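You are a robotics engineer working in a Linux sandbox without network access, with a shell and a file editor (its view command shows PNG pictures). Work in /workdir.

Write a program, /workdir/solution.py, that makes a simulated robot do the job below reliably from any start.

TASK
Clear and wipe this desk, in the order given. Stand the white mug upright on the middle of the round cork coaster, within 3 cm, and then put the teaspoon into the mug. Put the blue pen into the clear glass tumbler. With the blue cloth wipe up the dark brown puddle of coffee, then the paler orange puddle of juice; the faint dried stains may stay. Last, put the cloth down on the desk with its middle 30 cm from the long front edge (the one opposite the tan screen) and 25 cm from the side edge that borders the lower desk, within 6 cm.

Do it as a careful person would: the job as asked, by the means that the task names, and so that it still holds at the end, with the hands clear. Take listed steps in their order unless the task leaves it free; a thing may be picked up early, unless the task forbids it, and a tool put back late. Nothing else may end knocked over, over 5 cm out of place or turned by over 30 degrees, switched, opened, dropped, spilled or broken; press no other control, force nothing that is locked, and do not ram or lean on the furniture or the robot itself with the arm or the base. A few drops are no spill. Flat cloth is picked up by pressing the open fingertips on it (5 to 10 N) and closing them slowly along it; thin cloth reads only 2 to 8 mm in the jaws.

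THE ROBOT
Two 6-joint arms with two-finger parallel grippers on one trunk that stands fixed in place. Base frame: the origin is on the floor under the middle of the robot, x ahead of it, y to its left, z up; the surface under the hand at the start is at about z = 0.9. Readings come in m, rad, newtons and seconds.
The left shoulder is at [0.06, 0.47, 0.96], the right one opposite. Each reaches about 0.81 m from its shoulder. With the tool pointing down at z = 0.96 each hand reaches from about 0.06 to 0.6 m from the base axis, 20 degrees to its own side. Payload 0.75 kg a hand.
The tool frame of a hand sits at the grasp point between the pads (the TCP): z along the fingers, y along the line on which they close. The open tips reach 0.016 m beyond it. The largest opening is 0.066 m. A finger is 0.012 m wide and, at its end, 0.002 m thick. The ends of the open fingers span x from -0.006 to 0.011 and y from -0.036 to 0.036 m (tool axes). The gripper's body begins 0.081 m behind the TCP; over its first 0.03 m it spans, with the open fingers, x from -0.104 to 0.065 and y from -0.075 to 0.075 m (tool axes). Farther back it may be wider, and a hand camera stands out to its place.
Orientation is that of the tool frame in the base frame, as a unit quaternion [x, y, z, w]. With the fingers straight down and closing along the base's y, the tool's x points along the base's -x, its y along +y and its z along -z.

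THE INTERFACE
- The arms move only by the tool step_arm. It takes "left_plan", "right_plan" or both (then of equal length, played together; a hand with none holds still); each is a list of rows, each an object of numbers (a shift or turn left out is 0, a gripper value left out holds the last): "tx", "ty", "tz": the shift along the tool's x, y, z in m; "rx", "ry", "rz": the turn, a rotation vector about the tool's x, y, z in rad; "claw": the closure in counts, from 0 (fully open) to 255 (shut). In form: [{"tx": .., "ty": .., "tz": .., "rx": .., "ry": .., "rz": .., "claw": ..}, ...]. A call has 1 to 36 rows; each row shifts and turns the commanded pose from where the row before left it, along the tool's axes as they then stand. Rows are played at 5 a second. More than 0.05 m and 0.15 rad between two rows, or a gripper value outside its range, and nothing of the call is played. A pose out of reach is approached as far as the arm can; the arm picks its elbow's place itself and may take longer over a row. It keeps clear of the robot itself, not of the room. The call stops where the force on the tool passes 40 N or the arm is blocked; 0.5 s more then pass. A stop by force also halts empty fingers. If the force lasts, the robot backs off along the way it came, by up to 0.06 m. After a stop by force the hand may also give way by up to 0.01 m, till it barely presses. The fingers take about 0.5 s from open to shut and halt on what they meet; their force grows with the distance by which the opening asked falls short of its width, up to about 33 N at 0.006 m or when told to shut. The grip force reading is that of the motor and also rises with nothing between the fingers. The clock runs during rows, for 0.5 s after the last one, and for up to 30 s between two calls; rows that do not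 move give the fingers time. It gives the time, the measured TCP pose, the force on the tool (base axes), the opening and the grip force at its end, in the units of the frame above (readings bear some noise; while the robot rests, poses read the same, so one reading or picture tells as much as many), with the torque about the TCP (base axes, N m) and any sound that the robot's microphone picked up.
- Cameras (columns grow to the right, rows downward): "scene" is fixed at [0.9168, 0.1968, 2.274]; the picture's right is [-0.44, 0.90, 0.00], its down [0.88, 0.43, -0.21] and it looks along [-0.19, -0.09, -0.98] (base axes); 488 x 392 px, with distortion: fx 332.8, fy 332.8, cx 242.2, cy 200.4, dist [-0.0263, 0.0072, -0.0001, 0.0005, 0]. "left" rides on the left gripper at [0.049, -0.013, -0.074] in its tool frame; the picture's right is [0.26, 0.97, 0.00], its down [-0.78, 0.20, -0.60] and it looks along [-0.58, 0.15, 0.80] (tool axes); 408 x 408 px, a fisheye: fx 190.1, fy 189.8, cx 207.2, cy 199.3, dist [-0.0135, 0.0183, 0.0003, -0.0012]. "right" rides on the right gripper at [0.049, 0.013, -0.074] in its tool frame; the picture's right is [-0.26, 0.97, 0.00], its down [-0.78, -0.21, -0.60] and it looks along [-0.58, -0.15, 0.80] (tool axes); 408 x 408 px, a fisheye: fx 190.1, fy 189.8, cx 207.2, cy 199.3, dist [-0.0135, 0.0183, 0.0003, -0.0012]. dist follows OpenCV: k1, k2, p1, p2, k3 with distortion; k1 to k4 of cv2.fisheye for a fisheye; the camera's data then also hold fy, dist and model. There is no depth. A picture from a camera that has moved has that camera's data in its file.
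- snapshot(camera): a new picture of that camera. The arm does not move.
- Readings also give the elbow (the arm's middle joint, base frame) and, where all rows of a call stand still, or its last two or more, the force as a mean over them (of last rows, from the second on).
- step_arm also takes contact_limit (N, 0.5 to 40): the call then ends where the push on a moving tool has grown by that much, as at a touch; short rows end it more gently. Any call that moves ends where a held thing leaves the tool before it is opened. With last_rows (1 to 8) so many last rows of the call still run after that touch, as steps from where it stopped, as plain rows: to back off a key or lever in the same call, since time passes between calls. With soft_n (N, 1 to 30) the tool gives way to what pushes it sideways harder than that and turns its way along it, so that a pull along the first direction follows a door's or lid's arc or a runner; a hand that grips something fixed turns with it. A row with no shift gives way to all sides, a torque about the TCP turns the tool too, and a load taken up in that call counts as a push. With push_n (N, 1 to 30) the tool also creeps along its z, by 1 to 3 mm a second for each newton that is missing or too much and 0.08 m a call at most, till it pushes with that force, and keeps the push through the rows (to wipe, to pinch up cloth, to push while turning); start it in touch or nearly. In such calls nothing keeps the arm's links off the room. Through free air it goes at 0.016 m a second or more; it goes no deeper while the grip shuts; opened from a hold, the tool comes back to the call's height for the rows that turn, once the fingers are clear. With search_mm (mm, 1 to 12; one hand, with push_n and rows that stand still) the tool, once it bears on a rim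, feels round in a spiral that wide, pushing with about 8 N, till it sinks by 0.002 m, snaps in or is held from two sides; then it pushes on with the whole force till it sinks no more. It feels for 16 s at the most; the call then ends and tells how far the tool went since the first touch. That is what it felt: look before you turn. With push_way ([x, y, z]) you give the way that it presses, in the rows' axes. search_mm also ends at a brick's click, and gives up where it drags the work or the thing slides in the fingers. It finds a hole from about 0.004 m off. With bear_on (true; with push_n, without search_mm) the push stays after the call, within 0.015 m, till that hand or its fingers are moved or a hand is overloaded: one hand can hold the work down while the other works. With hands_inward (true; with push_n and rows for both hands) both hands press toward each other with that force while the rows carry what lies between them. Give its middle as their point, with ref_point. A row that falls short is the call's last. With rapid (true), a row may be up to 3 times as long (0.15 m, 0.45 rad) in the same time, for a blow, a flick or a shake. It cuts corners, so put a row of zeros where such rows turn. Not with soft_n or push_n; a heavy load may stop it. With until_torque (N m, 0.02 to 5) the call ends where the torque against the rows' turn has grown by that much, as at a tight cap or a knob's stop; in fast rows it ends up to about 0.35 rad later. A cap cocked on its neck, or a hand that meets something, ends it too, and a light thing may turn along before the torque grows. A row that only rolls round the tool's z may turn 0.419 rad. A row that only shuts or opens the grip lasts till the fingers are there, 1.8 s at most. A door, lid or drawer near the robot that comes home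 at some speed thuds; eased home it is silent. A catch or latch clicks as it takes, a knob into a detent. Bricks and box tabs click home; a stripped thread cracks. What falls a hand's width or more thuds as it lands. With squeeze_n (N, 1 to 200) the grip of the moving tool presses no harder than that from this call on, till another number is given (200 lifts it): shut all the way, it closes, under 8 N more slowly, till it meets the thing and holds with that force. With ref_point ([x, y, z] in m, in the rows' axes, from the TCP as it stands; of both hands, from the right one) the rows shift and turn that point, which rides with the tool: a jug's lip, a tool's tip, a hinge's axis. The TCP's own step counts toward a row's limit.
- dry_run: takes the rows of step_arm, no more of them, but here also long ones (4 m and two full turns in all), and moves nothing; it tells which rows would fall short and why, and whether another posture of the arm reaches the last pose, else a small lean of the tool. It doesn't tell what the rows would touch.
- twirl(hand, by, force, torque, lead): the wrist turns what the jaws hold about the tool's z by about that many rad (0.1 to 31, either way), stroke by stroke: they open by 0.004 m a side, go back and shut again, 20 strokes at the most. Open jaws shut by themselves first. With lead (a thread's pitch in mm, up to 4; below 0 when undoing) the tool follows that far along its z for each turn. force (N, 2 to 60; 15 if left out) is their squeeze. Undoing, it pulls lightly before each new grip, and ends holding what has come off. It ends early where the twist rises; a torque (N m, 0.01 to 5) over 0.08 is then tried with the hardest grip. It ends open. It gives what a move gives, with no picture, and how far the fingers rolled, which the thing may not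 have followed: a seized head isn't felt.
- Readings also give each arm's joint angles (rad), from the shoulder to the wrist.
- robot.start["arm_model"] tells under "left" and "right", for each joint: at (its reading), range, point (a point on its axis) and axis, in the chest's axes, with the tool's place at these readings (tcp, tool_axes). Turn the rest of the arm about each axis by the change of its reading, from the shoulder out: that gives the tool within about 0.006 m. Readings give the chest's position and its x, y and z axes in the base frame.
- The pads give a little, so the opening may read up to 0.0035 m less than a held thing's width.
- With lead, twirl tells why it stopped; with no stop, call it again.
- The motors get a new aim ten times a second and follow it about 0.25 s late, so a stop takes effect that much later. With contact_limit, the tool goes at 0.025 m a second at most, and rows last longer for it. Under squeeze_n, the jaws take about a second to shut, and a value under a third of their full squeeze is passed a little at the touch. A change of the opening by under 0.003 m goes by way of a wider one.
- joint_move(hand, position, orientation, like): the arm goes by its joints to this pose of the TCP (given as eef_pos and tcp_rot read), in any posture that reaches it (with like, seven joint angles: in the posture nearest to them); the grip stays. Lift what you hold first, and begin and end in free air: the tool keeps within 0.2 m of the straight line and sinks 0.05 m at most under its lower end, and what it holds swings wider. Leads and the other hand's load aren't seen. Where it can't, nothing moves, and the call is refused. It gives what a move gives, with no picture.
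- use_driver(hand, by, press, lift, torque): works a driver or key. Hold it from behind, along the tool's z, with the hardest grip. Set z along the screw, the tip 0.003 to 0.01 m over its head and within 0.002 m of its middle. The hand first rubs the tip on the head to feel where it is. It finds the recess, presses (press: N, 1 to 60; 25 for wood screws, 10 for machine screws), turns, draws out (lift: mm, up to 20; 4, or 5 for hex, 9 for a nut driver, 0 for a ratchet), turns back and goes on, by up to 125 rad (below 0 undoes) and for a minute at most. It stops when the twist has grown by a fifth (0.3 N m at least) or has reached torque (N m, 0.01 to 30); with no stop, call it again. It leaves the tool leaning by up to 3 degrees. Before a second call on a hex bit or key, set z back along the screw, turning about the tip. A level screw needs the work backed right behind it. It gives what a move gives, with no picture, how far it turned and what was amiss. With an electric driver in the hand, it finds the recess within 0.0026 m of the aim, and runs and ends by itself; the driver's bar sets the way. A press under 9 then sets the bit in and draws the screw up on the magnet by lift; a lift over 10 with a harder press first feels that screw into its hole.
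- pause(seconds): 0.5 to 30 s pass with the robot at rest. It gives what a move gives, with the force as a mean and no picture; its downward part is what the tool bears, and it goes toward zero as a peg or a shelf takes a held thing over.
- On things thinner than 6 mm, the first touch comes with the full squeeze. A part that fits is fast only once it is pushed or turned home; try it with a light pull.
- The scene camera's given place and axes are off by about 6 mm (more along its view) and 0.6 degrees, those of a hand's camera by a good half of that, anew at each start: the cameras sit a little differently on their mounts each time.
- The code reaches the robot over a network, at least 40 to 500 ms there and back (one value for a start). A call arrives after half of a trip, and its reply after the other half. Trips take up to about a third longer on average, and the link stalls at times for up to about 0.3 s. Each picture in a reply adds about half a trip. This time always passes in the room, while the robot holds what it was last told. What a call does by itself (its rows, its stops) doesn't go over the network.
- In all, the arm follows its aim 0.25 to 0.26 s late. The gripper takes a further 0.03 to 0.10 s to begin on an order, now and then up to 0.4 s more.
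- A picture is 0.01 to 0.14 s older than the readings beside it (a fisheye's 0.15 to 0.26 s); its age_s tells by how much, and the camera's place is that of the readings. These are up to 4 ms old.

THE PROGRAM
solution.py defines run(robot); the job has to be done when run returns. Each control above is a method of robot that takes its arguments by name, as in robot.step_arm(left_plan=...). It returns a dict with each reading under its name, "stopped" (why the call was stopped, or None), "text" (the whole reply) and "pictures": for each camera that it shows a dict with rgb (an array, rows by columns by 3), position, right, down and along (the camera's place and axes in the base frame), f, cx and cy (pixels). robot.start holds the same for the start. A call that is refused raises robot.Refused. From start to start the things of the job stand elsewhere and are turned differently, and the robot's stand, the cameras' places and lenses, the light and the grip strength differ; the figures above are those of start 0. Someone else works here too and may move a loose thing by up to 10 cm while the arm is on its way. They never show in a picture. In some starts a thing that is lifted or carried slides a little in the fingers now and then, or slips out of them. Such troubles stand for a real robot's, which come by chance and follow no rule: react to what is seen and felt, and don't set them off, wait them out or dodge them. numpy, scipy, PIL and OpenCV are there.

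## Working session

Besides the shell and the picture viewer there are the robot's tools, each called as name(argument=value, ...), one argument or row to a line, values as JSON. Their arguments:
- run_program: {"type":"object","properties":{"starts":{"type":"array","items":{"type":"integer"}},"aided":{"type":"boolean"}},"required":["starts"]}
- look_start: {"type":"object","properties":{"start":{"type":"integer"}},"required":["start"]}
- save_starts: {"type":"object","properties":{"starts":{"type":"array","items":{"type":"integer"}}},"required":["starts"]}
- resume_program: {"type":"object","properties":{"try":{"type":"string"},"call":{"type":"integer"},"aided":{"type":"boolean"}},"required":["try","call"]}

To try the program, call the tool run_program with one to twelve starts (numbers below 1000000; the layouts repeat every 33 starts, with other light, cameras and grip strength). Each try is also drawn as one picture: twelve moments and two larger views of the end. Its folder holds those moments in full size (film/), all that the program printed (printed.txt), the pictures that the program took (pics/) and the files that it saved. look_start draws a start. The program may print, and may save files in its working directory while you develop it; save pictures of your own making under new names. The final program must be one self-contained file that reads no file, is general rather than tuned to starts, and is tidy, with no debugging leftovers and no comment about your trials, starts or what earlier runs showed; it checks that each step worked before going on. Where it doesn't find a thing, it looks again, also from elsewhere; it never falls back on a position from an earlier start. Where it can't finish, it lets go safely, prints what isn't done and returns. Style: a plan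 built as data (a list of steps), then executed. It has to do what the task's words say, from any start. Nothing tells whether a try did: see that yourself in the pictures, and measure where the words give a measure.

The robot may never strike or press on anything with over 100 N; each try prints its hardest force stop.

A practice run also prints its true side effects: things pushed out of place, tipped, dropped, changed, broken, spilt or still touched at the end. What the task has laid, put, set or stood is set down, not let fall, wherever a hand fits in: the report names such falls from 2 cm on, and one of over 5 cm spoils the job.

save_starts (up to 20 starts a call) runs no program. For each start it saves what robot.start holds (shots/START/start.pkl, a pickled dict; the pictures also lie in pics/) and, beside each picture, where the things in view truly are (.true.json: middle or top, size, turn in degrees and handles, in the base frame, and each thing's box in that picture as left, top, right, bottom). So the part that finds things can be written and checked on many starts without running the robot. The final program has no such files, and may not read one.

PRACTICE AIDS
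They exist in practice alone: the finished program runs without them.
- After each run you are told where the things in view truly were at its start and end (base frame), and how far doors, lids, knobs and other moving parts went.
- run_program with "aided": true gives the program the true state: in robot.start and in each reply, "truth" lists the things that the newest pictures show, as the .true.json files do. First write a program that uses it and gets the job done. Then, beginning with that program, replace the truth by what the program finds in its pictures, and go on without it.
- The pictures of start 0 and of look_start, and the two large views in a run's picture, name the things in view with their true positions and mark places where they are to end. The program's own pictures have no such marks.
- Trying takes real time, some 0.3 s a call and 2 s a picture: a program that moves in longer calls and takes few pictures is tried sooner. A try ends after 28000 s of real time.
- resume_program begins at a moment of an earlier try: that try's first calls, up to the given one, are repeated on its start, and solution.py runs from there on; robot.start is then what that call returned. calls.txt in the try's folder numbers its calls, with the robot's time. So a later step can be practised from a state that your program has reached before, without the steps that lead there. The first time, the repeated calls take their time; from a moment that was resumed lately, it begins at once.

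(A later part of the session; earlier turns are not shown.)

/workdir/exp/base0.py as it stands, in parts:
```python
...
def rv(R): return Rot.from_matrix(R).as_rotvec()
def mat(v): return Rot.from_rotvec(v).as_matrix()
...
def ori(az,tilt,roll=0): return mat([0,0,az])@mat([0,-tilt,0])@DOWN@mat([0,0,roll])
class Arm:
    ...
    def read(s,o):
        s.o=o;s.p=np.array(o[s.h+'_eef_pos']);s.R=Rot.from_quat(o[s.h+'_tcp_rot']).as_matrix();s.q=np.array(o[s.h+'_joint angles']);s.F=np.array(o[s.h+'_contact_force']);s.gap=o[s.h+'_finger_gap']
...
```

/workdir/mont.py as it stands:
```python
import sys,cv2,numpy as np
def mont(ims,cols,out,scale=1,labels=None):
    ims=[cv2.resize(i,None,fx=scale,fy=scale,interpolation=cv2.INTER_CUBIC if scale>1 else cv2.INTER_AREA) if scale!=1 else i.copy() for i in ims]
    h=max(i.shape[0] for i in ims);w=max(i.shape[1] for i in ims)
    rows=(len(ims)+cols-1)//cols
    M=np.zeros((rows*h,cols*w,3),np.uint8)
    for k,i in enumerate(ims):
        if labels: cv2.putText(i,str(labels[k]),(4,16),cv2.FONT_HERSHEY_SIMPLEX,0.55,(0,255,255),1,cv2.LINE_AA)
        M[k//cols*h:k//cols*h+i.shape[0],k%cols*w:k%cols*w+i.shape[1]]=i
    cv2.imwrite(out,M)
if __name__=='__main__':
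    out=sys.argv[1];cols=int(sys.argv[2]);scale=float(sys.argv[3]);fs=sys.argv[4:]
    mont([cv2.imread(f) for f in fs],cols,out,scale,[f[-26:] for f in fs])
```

View /workdir/v/a.png

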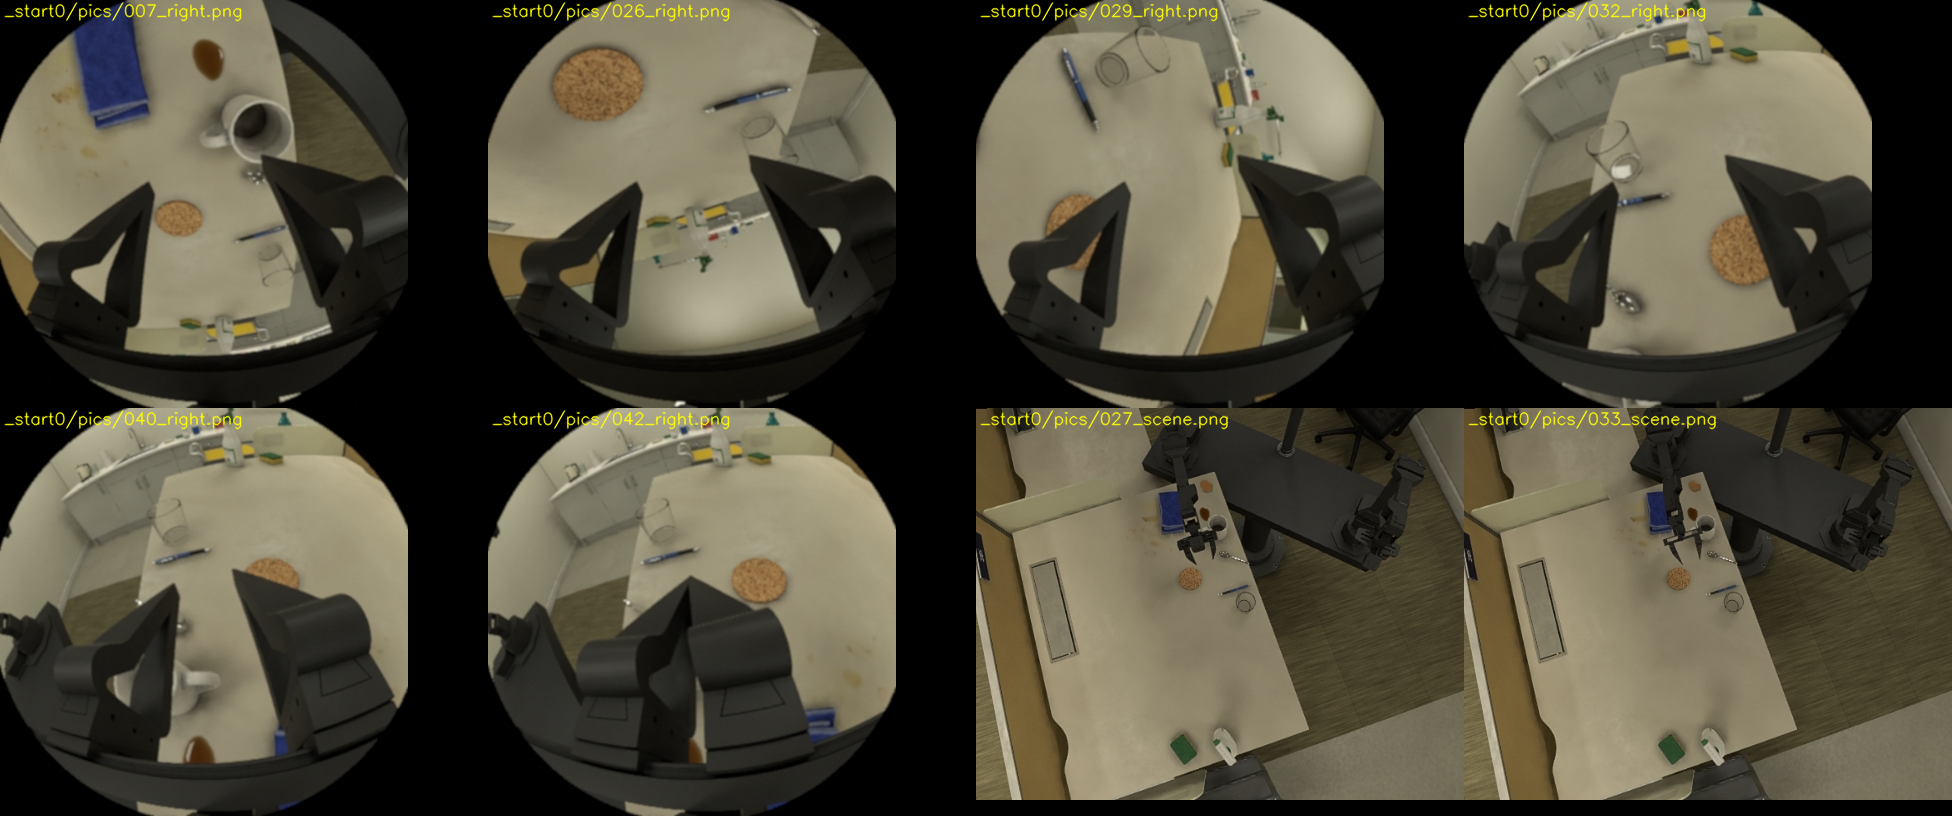

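View /workdir/runs/003_start0/film.png

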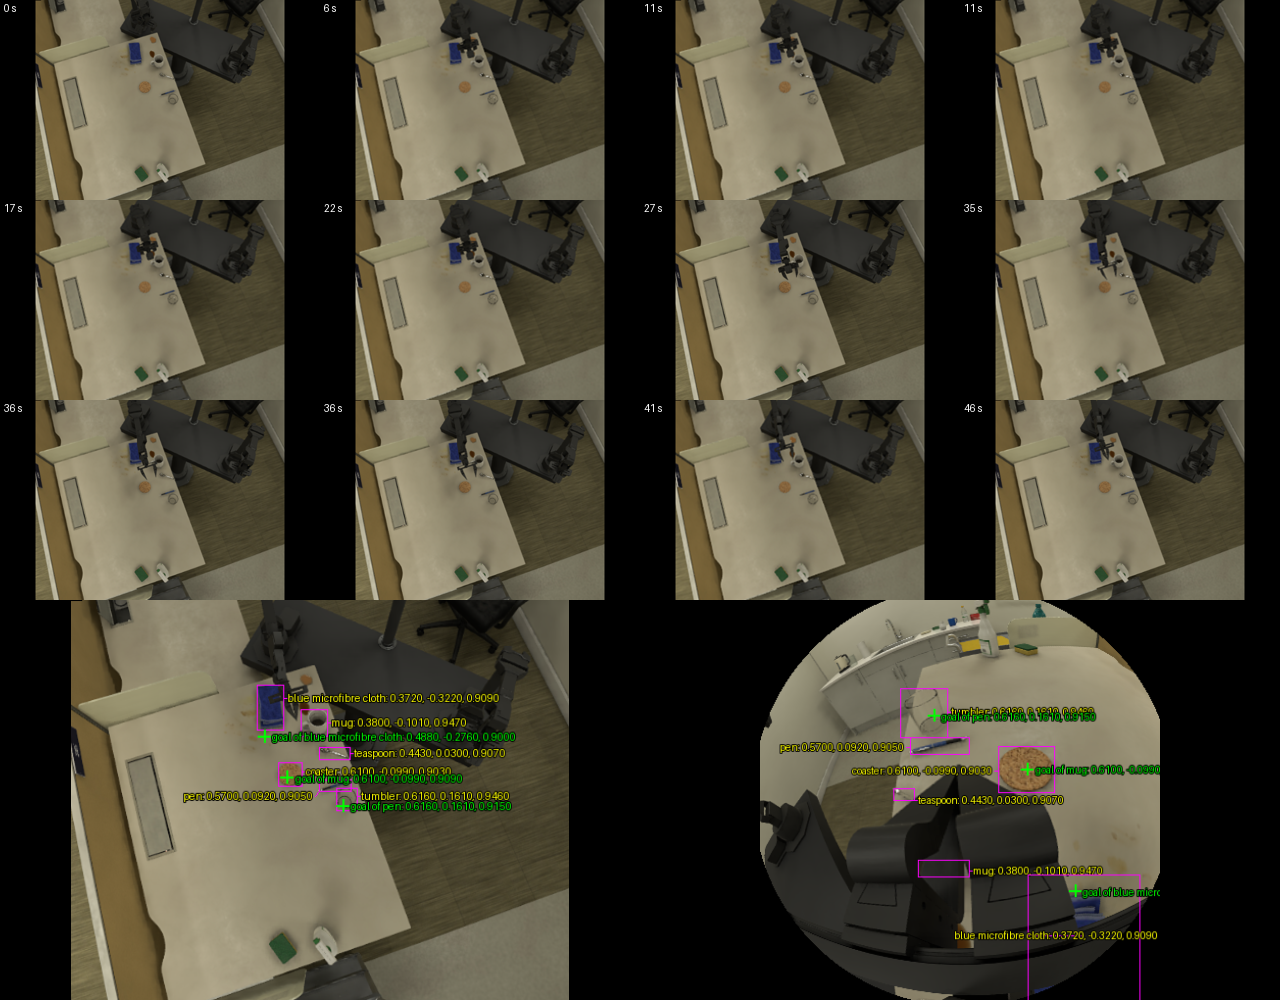

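```bash
cd /workdir; cat > exp/kin0.py <<'E'
L1=np.hypot(0.3,0.05955); A1=np.arctan2(0.05955,0.3); L2=0.3; L3=0.2
def Rz(a): return mat([0,0,a])
def Ry(a): return mat([0,a,0])
SH={'right':np.array([0.06,-0.47,0.96]),'left':np.array([0.06,0.47,0.96])}
SG={'right':1,'left':-1}
def fk(h,q):
    s=SG[h];q1,q2,q4,q5,q6,q7=q
    B=Rz(s*q1); e=SH[h]+B@Ry(q2+A1)@[0,0,L1]; F=B@Ry(q2+q4); w=e+F@[0,0,L2]
    R=F@Rz(s*q5)@Ry(q6)@Rz(s*q7)
    return w+R[:,2]*L3,R
def ik(h,p,R):
    s=SG[h];w=p-R[:,2]*L3-SH[h];r=np.hypot(w[0],w[1]);d=np.hypot(r,w[2])
    c=(d*d-L1*L1-L2*L2)/(2*L1*L2)
    if c>0.995: return None
    b=np.arccos(c); az=np.arctan2(w[1],w[0])
    up=np.arctan2(r,w[2])-np.arctan2(L2*np.sin(b),L1+L2*np.cos(b))
    q2=up-A1;q4=b+A1
    M=(Rz(az)@Ry(q2+q4)).T@R
    q6=np.arccos(np.clip(M[2,2],-1,1));q5=np.arctan2(M[1,2],M[0,2]);q7=np.arctan2(M[2,1],-M[2,0])
    return np.array([s*az,q2,q4,s*q5,q6,s*q7])
E
cat exp/base0.py exp/kin0.py > exp/t.py; cat >> exp/t.py <<'E'
for s in [0,9,25]:
    d=pickle.load(open(f'shots/{s}/start.pkl','rb'))
    for h in ['left','right']:
        q=np.delete(d[h+'_joint angles'],2);p,R=fk(h,q);Rm=Rot.from_quat(d[h+'_tcp_rot']).as_matrix()
        print(h,p-d[h+'_eef_pos'],rv(R@Rm.T),ik(h,np.array(d[h+'_eef_pos']),Rm)-q, d['chest position'])
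print(fk('right',[0.668,0.976,0.291,0.201,0.698,2.801])[0],rv(fk('right',[0.668,0.976,0.291,0.201,0.698,2.801])[1]@Rot.from_quat([0.738, 0.376, 0.529, -0.185]).as_matrix().T))
E
python exp/t.py
cat exp/base0.py exp/kin0.py > solution.py; cat >> solution.py <<'E'
def jgo(A,q):
    q0=ik(A.h,A.cp,A.cR); n=int(np.ceil(max(np.abs(q-q0).max()/0.07,1)))
    while True:
        P=[fk(A.h,q0+(q-q0)*i/n) for i in range(n+1)]
        rows=[]
        for (p0,R0),(p1,R1) in zip(P,P[1:]):
            t=R0.T@(p1-p0);w=rv(R0.T@R1);rows.append(np.r_[t,w])
        rows=np.array(rows)
        if np.linalg.norm(rows[:,:3],axis=1).max()<0.04 and np.linalg.norm(rows[:,3:],axis=1).max()<0.14: break
        n+=1
    rows=[dict(zip(['tx','ty','tz','rx','ry','rz'],map(float,r))) for r in rows]+[{'tx':0.0}]*2
    for k in range(0,len(rows),36): o=A.r.step_arm(**{A.h+'_plan':rows[k:k+36]})
    A.cp,A.cR=P[-1];A.read(o)
    print(o['t'],n,np.round((A.p-A.cp)*1e3,1),np.delete(A.q,2)-q,o['stopped'])
    return o
def run(robot):
    rng=np.random.default_rng(1); log=[]
    log.append(robot.snapshot(camera='scene'))
    for h in ['right','left']:
        A=Arm(robot,h); home=ik(h,A.cp,A.cR); k=0
        while k<22:
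            p=np.array([rng.uniform(0.3,0.62),rng.uniform(-0.3,0.05) if h=='right' else rng.uniform(-0.1,0.15),rng.uniform(1.09,1.15)])
            az=np.arctan2(*(p-SH[h])[1::-1])
            roll=[0,0,0,1.5,-1.5,2.6,-2.6][k//3%7]+rng.uniform(-.3,.3)
            R=ori(az+rng.uniform(-.6,.6),rng.uniform(0,0.9),roll)
            q=ik(h,p,R)
            if q is None or abs(q[5])>2.9 or not 0.4<q[4]<2.1 or q[1]>1.15: continue
            k+=1
            o=jgo(A,q); s=robot.snapshot(camera=h)
            log.append(dict(h=h,o=o,s=s,cq=q))
        jgo(A,home)
    pickle.dump(log,open('log.pkl','wb'))
E
```

```text
left [-0.0001 -0.0001 -0.0003] [-0.0001  0.0014 -0.0024] [-0.0003 -0.0003 -0.0008 -0.0001 -0.0003  0.002 ] [0.0002, -0.0, 0.9601]
right [-0.0001 -0.     -0.0005] [ 0.0006  0.0008 -0.0012] [ 0.0004  0.0011 -0.0033 -0.0011  0.0022 -0.0013] [0.0002, -0.0, 0.9601]
left [-0.0003 -0.     -0.    ] [ 0.0003  0.     -0.002 ] [-0.0009  0.0006 -0.0008  0.0003 -0.0001  0.0012] [-0.0001, 0.0, 0.9599]
right [-0.0002  0.0003  0.0001] [-0.0001 -0.0006  0.0026] [-0.0012  0.0008 -0.0005  0.0001  0.0003  0.0014] [-0.0001, 0.0, 0.9599]
left [ 0.0003 -0.0002  0.0001] [-0.001   0.0012  0.    ] [ 0.0011 -0.002   0.0038 -0.0019 -0.0015  0.0001] [-0.0, 0.0001, 0.96]
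right [-0.0006 -0.0003  0.0003] [ 0.001  -0.0008  0.    ] [-0.001   0.0039 -0.0051  0.0002  0.0024 -0.0009] [-0.0, 0.0001, 0.96]
[0.6345 0.0159 1.0942] [ 0.0007  0.0004 -0.0013]
```

run_program(
  starts=[0,1,27],
  aided=true,
)

```text
start 0: the program ran to its end; ended at 292 s after 105 calls; force stops 0; side effects: none; picture: runs/004_start0/film.png
truly, at the start (base frame, m): mug middle [0.38, -0.101, 0.947], turned -45.0 degrees; coaster middle [0.61, -0.099, 0.903], turned -141.0 degrees; teaspoon middle [0.443, 0.03, 0.907], turned -83.0 degrees; pen middle [0.57, 0.092, 0.905], turned -45.0 degrees; tumbler middle [0.616, 0.161, 0.946], turned -164.0 degrees; blue microfibre cloth middle [0.372, -0.322, 0.909], its own corners [[0.486, -0.306, 0.903], [0.461, -0.317, 0.925], [0.458, -0.321, 0.928], [0.485, -0.307, 0.901]], 14% lying open; left desk top top [0.891, -0.184, 0.9], turned -135.0 degrees
truly, at the end (base frame, m): mug middle [0.38, -0.101, 0.947], turned -45.0 degrees; coaster middle [0.61, -0.099, 0.903], turned -141.0 degrees; teaspoon middle [0.443, 0.03, 0.907], turned -83.0 degrees; pen middle [0.57, 0.092, 0.905], turned -45.0 degrees; tumbler middle [0.616, 0.161, 0.946], turned -164.0 degrees; blue microfibre cloth middle [0.372, -0.322, 0.909], its own corners [[0.486, -0.306, 0.903], [0.461, -0.317, 0.925], [0.458, -0.321, 0.928], [0.485, -0.307, 0.901]], 14% lying open; left desk top top [0.891, -0.184, 0.9], turned -135.0 degrees
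  0.001   0.0063  0.0153 -0.0132] None
82.5 11 [-1.5  0.2  2.2] [ 0.0012 -0.0068  0.0058  0.0027 -0.0026  0.0006] None
86.5 11 [-1.4 -1.1  1.6] [ 0.0002 -0.0006 -0.0031  0.0009  0.0077 -0.0034] None
105.0 75 [  2.3   4.2 -18.1] [ 0.0032  0.0349 -0.0057 -0.0092  0.0052  0.0083] None
110.2 17 [-0.5  2.6 -1.9] [ 0.0052  0.0117 -0.0061  0.0006  0.0042 -0.0044] None
114.9 14 [-2.8  0.4  3.3] [ 0.0082 -0.0054 -0.0008 -0.0042  0.0056  0.0025] None
124.6 35 [-0.6  2.4 -1.7] [ 0.0057  0.0082 -0.0023  0.003   0.0013 -0.0043] None
130.4 20 [-2.4 -2.   1.9] [ 0.0036 -0.0141  0.0103 -0.0049 -0.0032 -0.0057] None
134.9 16 [ 1.1  3.3 -6.9] [-0.005   0.0003  0.0173 -0.0067 -0.0057 -0.0009] None
139.7 15 [-1.7 -0.1 -2.2] [ 0.0043 -0.0003  0.0029 -0.0119  0.004   0.0051] None
143.1 8 [  4.1  -3.8 -25.5] [ 0.0013  0.042   0.0058 -0.0129  0.0016  0.003 ] None
145.9 5 [  2.9  -4.7 -19.7] [ 0.0073  0.039  -0.0081 -0.0164  0.0131  0.0073] None
150.1 12 [ 0.7  1.  -3.4] [ 0.0007  0.0045  0.0006 -0.007   0.0051 -0.0071] None
153.9 10 [  1.1  -4.8 -16.3] [ 0.0084  0.0372 -0.0059 -0.0105  0.0084  0.0076] None
156.9 6 [  3.7  -2.8 -20.5] [ 0.002   0.0373 -0.0041 -0.0147  0.0092  0.0009] None
160.1 7 [  0.   -2.8 -16.6] [ 0.0063  0.0236  0.0041 -0.0147  0.0027  0.006 ] None
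165.4 17 [-2.2 -1.2 -1.4] [ 0.0039  0.0012  0.0015  0.0006  0.0052 -0.0088] None
174.0 34 [  3.7  -3.6 -13.8] [ 0.0031  0.0298  0.002  -0.0113 -0.0093  0.008 ] None
178.6 14 [-2.8 -0.7 -1.9] [ 0.0057 -0.0017  0.0103 -0.0055  0.0014 -0.0037] None
182.4 10 [  3.   -1.5 -15.3] [-0.0022  0.0316  0.0031 -0.0073  0.0041 -0.    ] None
192.7 38 [-0.9  0.1 -2.6] [ 0.0033  0.0031 -0.0022 -0.0038  0.0102 -0.0098] None
196.6 10 [  5.3  -2.9 -24.9] [-0.0029  0.0434 -0.0033 -0.0099  0.0074 -0.0017] None
200.2 9 [-0.7 -1.4 -2.9] [ 0.0019  0.0068 -0.0021  0.0019  0.0045 -0.0094] None
214.1 56 [  3.5  -3.3 -21.6] [ 0.0015  0.0388  0.0026 -0.0108  0.0038  0.0028] None
232.0 72 [  3.4  -1.6 -14.5] [ 0.001   0.0266  0.0033 -0.0054  0.0018 -0.0131] None
251.2 78 [-0.3  2.6 -1.6] [ 0.0018 -0.0081  0.0172 -0.0128 -0.0062  0.0088] None
269.3 73 [ 1.7  2.2 -4.8] [-0.0009 -0.      0.0073 -0.0141  0.002  -0.0062] None
273.4 11 [  1.1  -6.4 -29.4] [ 0.0084  0.0328  0.0251 -0.0103 -0.0079  0.0047] None
276.6 7 [-0.3  2.9 -4.5] [ 0.0026 -0.01    0.0276 -0.0147 -0.0036 -0.002 ] None
286.6 37 [  1.9  -3.3 -19.2] [ 0.0038  0.0321  0.0064 -0.0099  0.0005  0.0012] None
291.5 15 [ 4.7 -0.2 -4. ] [ 0.0013  0.0183 -0.0012  0.0001 -0.0057  0.003 ] None

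start 1: the program ran to its end; ended at 299 s after 105 calls; force stops 0; side effects: none; picture: runs/004_start1/film.png
truly, at the start (base frame, m): mug middle [0.377, -0.083, 0.947], turned -45.0 degrees; coaster middle [0.53, -0.126, 0.903], turned 25.0 degrees; teaspoon middle [0.48, -0.005, 0.907], turned -140.0 degrees; pen middle [0.649, 0.065, 0.905], turned 76.0 degrees; tumbler middle [0.536, 0.154, 0.946], turned -136.0 degrees; blue microfibre cloth middle [0.372, -0.322, 0.909], its own corners [[0.486, -0.306, 0.903], [0.461, -0.317, 0.925], [0.458, -0.321, 0.928], [0.485, -0.307, 0.901]], 14% lying open; left desk top top [0.891, -0.184, 0.9], turned -135.0 degrees
truly, at the end (base frame, m): mug middle [0.377, -0.083, 0.947], turned -45.0 degrees; coaster middle [0.53, -0.126, 0.903], turned 25.0 degrees; teaspoon middle [0.48, -0.005, 0.907], turned -140.0 degrees; pen middle [0.649, 0.065, 0.905], turned 76.0 degrees; tumbler middle [0.536, 0.154, 0.946], turned -136.0 degrees; blue microfibre cloth middle [0.372, -0.322, 0.909], its own corners [[0.486, -0.306, 0.903], [0.461, -0.317, 0.925], [0.458, -0.321, 0.928], [0.485, -0.307, 0.901]], 14% lying open; left desk top top [0.891, -0.184, 0.9], turned -135.0 degrees
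 -0.001   0.0013  0.0133 -0.0062] None
84.3 11 [-1.   0.4  3.2] [ 0.0032 -0.0068  0.0018 -0.0023 -0.0046  0.0006] None
88.5 11 [-1.1 -1.9  2.9] [ 0.0002 -0.0096  0.0069 -0.0011  0.0007 -0.0014] None
107.3 75 [  2.5   4.4 -18.6] [ 0.0032  0.0329 -0.0017 -0.0092  0.0002  0.0003] None
112.6 17 [-1.7  3.3 -2.1] [ 0.0122  0.0097 -0.0041 -0.0064  0.0062  0.0066] None
117.4 14 [-2.7 -0.4  3.6] [ 0.0062 -0.0104  0.0062 -0.0062 -0.0014 -0.0005] None
127.2 35 [-0.1  2.2 -1.4] [ 0.0057  0.0102 -0.0073 -0.002   0.0083 -0.0023] None
133.2 20 [-2.7 -2.4  3.2] [ 0.0033 -0.0145  0.0097 -0.004  -0.001  -0.0022] None
137.7 16 [-0.1  3.3 -5. ] [-0.003  -0.0007  0.0123 -0.0027  0.0033 -0.0059] None
142.7 15 [-0.5  0.6 -4.2] [ 0.0043  0.0017  0.0029 -0.0219  0.002   0.0121] None
146.3 8 [  3.5  -3.9 -26.1] [ 0.0033  0.042   0.0088 -0.0099 -0.0004  0.001 ] None
149.2 5 [  3.1  -4.8 -19. ] [ 0.0073  0.037  -0.0041 -0.0204  0.0041  0.0103] None
153.6 12 [ 1.3  0.  -4.5] [ 0.0007  0.0225 -0.0304 -0.007   0.0241 -0.0051] None
157.6 10 [  1.5  -4.7 -16.3] [ 0.0064  0.0372 -0.0059 -0.0065  0.0084  0.0026] None
160.8 6 [  4.9  -3.7 -20.4] [ 0.001   0.0433 -0.0091 -0.0147  0.0072  0.0079] None
164.2 7 [  1.7  -3.1 -14.3] [ 0.0043  0.0256 -0.0059 -0.0167  0.0057  0.008 ] None
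169.5 17 [-1.8 -0.7 -1.1] [ 0.0039  0.0012 -0.0005 -0.0034  0.0102 -0.0038] None
178.2 34 [  4.5  -2.7 -13.1] [ 0.0031  0.0308 -0.003  -0.0163 -0.0023  0.006 ] None
182.9 14 [-1.3  0.  -2.9] [ 0.0037  0.0003  0.0083 -0.0085  0.0014 -0.0007] None
187.0 10 [  2.5  -2.7 -13.5] [ 0.0018  0.0316 -0.0029 -0.0093  0.0081  0.006 ] None
197.5 38 [-2.1  0.1 -4.5] [ 0.0053 -0.0039  0.0158 -0.0078  0.0012 -0.0028] None
201.4 10 [  4.5  -3.8 -23.7] [ 0.0001  0.0434 -0.0043 -0.0169  0.0044  0.0103] None
205.2 9 [-0.6  0.2 -5.2] [ 0.0019  0.0048  0.0029 -0.0051  0.0075 -0.0024] None
219.3 56 [  5.   -5.4 -21.7] [ 0.0015  0.0408 -0.0014 -0.0118 -0.0052  0.0028] None
237.7 72 [  3.7  -1.9 -14.1] [ 0.003   0.0266 -0.0007 -0.0094  0.0038 -0.0041] None
257.1 78 [-0.   1.6 -2.2] [ 0.0018 -0.0061  0.0172 -0.0098 -0.0092  0.0018] None
275.7 73 [ 1.5  3.1 -6.3] [-0.0009  0.002   0.0073 -0.0161  0.007  -0.0062] None
279.9 11 [  4.3  -4.7 -29.4] [ 0.0004  0.0488 -0.0029  0.0037  0.0081 -0.0093] None
283.2 7 [ 0.1  1.4 -6.8] [ 0.0026 -0.003   0.0206 -0.0147 -0.0036  0.004 ] None
293.5 37 [  2.9  -4.9 -17. ] [ 0.0038  0.0381 -0.0076 -0.0089  0.0055  0.0082] None
298.6 16 [ 5.6  1.5 -2.5] [-0.0046  0.0179 -0.0047 -0.002  -0.0069 -0.0046] None

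start 27: the program ran to its end; ended at 261 s after 105 calls; force stops 0; side effects: none; picture: runs/004_start27/film.png
truly, at the start (base frame, m): mug middle [0.416, -0.115, 0.947], turned -45.0 degrees; coaster middle [0.6, -0.047, 0.903], turned -42.0 degrees; teaspoon middle [0.47, 0.015, 0.907], turned -139.0 degrees; pen middle [0.548, 0.094, 0.905], turned -42.0 degrees; tumbler middle [0.627, 0.193, 0.946], turned 160.0 degrees; blue microfibre cloth middle [0.372, -0.322, 0.909], its own corners [[0.486, -0.306, 0.903], [0.461, -0.317, 0.925], [0.458, -0.321, 0.928], [0.485, -0.307, 0.901]], 14% lying open; left desk top top [0.891, -0.184, 0.9], turned -135.0 degrees
truly, at the end (base frame, m): mug middle [0.416, -0.115, 0.947], turned -45.0 degrees; coaster middle [0.6, -0.047, 0.903], turned -42.0 degrees; teaspoon middle [0.47, 0.015, 0.907], turned -139.0 degrees; pen middle [0.548, 0.094, 0.905], turned -42.0 degrees; tumbler middle [0.627, 0.193, 0.946], turned 160.0 degrees; blue microfibre cloth middle [0.372, -0.322, 0.909], its own corners [[0.486, -0.306, 0.903], [0.461, -0.317, 0.925], [0.458, -0.321, 0.928], [0.485, -0.307, 0.901]], 14% lying open; left desk top top [0.891, -0.184, 0.9], turned -135.0 degrees
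3   0.004   0.0033  0.0103 -0.0042] None
71.8 11 [-1.3  1.1  1.1] [ 0.0032  0.0012 -0.0082  0.0027  0.0074  0.0016] None
75.2 11 [-0.2 -0.2  0.4] [ 0.0002  0.0094 -0.0191  0.0029  0.0177 -0.0054] None
92.7 75 [  1.5   4.6 -17.1] [ 0.0042  0.0399 -0.0207 -0.0092  0.0172  0.0033] None
97.3 17 [-0.5  3.2 -2.1] [ 0.0062  0.0127 -0.0071  0.0006  0.0062 -0.0004] None
101.3 14 [-2.7  2.   0.4] [ 0.0082  0.0036 -0.0038 -0.0042  0.0056  0.0025] None
110.1 35 [ 0.2  2.1 -0.9] [ 0.0037  0.0122 -0.0113 -0.      0.0103 -0.0023] None
115.2 19 [-0.2 -0.2  1.5] [ 0.0006 -0.0012 -0.0034 -0.001   0.0019  0.    ] None
119.4 16 [-1.3  2.5 -6.1] [-0.      0.0023  0.0103 -0.0067  0.0123  0.0011] None
123.6 15 [-1.6 -0.2 -3.7] [ 0.0063 -0.0023  0.0079 -0.0129 -0.003   0.0071] None
126.5 8 [  1.9  -3.5 -25.8] [ 0.0053  0.037   0.0158 -0.0079 -0.0004  0.003 ] None
128.7 5 [  2.7  -5.3 -18.5] [ 0.0093  0.037  -0.0061 -0.0224  0.0061  0.0103] None
132.3 12 [-0.1  1.4 -4.3] [ 0.0007 -0.0055  0.0216 -0.004  -0.0039 -0.0021] None
135.5 10 [  2.5  -3.9 -17.9] [ 0.0044  0.0352  0.0031 -0.0085  0.0014  0.0006] None
137.9 6 [  3.3  -0.9 -20.4] [ 0.002   0.0343  0.0029 -0.0177  0.0112  0.0049] None
140.5 7 [  0.4  -2.3 -11.3] [ 0.0063  0.0186 -0.0029 -0.0167  0.0037  0.01  ] None
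145.1 17 [-2.3 -1.4 -0.5] [ 0.0059 -0.0008  0.0025 -0.0064  0.0032  0.0012] None
153.1 34 [  4.   -2.9 -13.5] [ 0.0021  0.0308 -0.001  -0.0093 -0.0023 -0.001 ] None
157.1 14 [-3.4  1.8 -2.3] [ 0.0037 -0.0067  0.0193 -0.0075  0.0034 -0.0007] None
160.3 10 [  2.2  -1.9 -13.3] [-0.0032  0.0296 -0.0029  0.0027  0.0061 -0.005 ] None
169.7 38 [-1.3 -0.2 -3.7] [ 0.0053  0.0051 -0.0002 -0.0088  0.0102 -0.0048] None
172.9 10 [  4.3  -3.4 -22.7] [ 0.0001  0.0414 -0.0063 -0.0169  0.0114  0.0053] None
175.9 9 [-1.8  1.2 -5.3] [ 0.0019 -0.0092  0.0299 -0.0051 -0.0095 -0.0054] None
189.0 56 [  3.3  -4.2 -21.7] [ 0.0005  0.0368  0.0056 -0.0048 -0.0052  0.0028] None
205.8 72 [  4.   -2.7 -13.7] [ 0.005   0.0306 -0.0077 -0.0144  0.0068  0.0009] None
223.9 78 [-0.5  3.7 -1.8] [-0.0012 -0.0061  0.0132 -0.0058  0.0008 -0.0002] None
241.0 73 [ 0.9  3.  -5.6] [-0.0009 -0.004   0.0163 -0.0131 -0.      0.0008] None
244.4 11 [  2.5  -5.6 -30.3] [ 0.0054  0.0428  0.0051 -0.0013  0.0061 -0.0023] None
247.1 7 [ 0.9  0.5 -7.1] [-0.0004 -0.001   0.0206 -0.0077 -0.0106 -0.002 ] None
256.3 37 [  2.   -4.4 -18.8] [ 0.0058  0.0361 -0.0016 -0.0099  0.0075  0.0082] None
260.5 15 [ 5.7  1.2 -4.1] [-0.0066  0.0142  0.0021  0.002  -0.0139 -0.0046] None
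```

```bash
cd /workdir; ls runs/004_start0 | head; cat > exp/cam0.py <<'E'
import numpy as np, cv2
class Cam:
    def __init__(s,pic,p=None,R=None):
        s.pic=pic; s.rgb=pic['rgb']
        s.p=np.array(pic['position'],float) if p is None else p
        if R is None:
            R=np.array([pic['right'],pic['down'],pic['along']],float).T
            U,_,V=np.linalg.svd(R);R=U@V
        s.R=R; s.f=np.array([pic['f'],pic.get('fy',pic['f'])]); s.c=np.array([pic['cx'],pic['cy']]); s.k=np.array(pic['dist'],float); s.fish=pic.get('model')=='fisheye'
    def lens(s,X):
        x,y,z=X[...,0],X[...,1],X[...,2];k=s.k
        if s.fish:
            r=np.hypot(x,y)+1e-12;t=np.arctan2(r,z);t2=np.minimum(t*t,2.0)
            g=t*(1+t2*(k[0]+t2*(k[1]+t2*(k[2]+t2*k[3]))))/r
            return np.stack([x*g,y*g],-1)*s.f+s.c
        z=np.maximum(z,1e-3);x=x/z;y=y/z;r2=np.minimum(x*x+y*y,2.0);g=1+r2*(k[0]+r2*(k[1]+r2*k[4]))
        return np.stack([x*g+2*k[2]*x*y+k[3]*(r2+2*x*x),y*g+k[2]*(r2+2*y*y)+2*k[3]*x*y],-1)*s.f+s.c
    def px(s,P): return s.lens((np.asarray(P,float)-s.p)@s.R)
    def rayc(s,uv):
        uv=np.asarray(uv,float);m=(uv-s.c)/s.f;a=m.copy()
        def d(a):
            if s.fish:
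                t=np.linalg.norm(a,axis=-1,keepdims=True)+1e-12
                return np.concatenate([a/t*np.sin(t),np.cos(t)],-1)
            v=np.concatenate([a,np.ones_like(a[...,:1])],-1);return v/np.linalg.norm(v,axis=-1,keepdims=True)
        for _ in range(6): a=a+m-(s.lens(d(a))-s.c)/s.f
        return d(a)
    def on(s,uv,z=0.9):
        d=s.rayc(uv)@s.R.T
        return s.p+d*((z-s.p[2])/d[...,2:3])
    def ortho(s,x0,y0,nx,ny,res,z=0.9,img=None):
        X,Y=np.meshgrid(x0+np.arange(nx)*res,y0+np.arange(ny)*res)
        uv=s.px(np.stack([X,Y,np.full_like(X,z)],-1)).astype(np.float32)
        return cv2.remap(s.rgb if img is None else img,uv[...,0],uv[...,1],cv2.INTER_LINEAR)
E
cat > exp/t.py <<'E'
import sys;sys.path[:0]=['.','exp']
import pickle,numpy as np,cv2
from cam0 import *
from mont import mont
L=pickle.load(open('runs/004_start0/log.pkl','rb'))
print(L[1]['s'].keys()); print(L[1]['s']['truth'])
ims=[]
for e in [None]+L[1:45:4]:
    c=Cam(L[0]['pictures']['scene'] if e is None else e['s']['pictures'][e['h']])
    o=c.ortho(0.05,-0.5,400,400,0.002)[...,::-1].copy()
    for P,r in [((0.61,-0.099),0.05),((0.57,0.092),0.004),((0.443,0.03),0.004),((0.099,-0.241),0.004),((0.616,0.161),0.03)]:
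        cv2.circle(o,(int((P[0]-0.05)/0.002),int((P[1]+0.5)/0.002)),int(r/0.002),(0,255,0),1)
    ims.append(o[::-1])
mont(ims,4,'v/a.png')
E
python exp/t.py | cut -c1-900
```

```text
calls.txt
film
film.png
log.pkl
pics
printed.txt
solution.py
dict_keys(['stopped', 'text', 'taken', 'truth', 'pictures'])
[{'name': 'mug', 'centre': [0.38, -0.101, 0.947], 'size': [0.116, 0.078, 0.095], 'yaw': -45.0, 'tilt': 0, 'foot_top_z': [0.9, 0.995], 'handles': [[0.418, -0.139, 0.955]]}, {'name': 'coaster', 'centre': [0.61, -0.099, 0.903], 'size': [0.1, 0.1, 0.006], 'yaw': -141.0, 'tilt': 0, 'foot_top_z': [0.9, 0.906]}, {'name': 'teaspoon', 'centre': [0.443, 0.03, 0.907], 'size': [0.14, 0.029, 0.014], 'yaw': -83.0, 'tilt': 0, 'foot_top_z': [0.9, 0.914], 'handles': [[0.44, 0.049, 0.907]]}, {'name': 'pen', 'centre': [0.57, 0.092, 0.905], 'size': [0.142, 0.012, 0.01], 'yaw': -45.0, 'tilt': 0, 'foot_top_z': [0.9, 0.91]}, {'name': 'tumbler', 'centre': [0.616, 0.161, 0.946], 'size': [0.08, 0.078, 0.092], 'yaw': -164.0, 'tilt': 0, 'foot_top_z': [0.9, 0.992]}, {'name': 'blue microfibre cloth', 'centre': [0.372, -0.322, 0.909], 'corners': [[0.486, -0.306, 0.903], [0.43, -0.227, 0.904], [0.273, -0.331, 0.91], [0
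```

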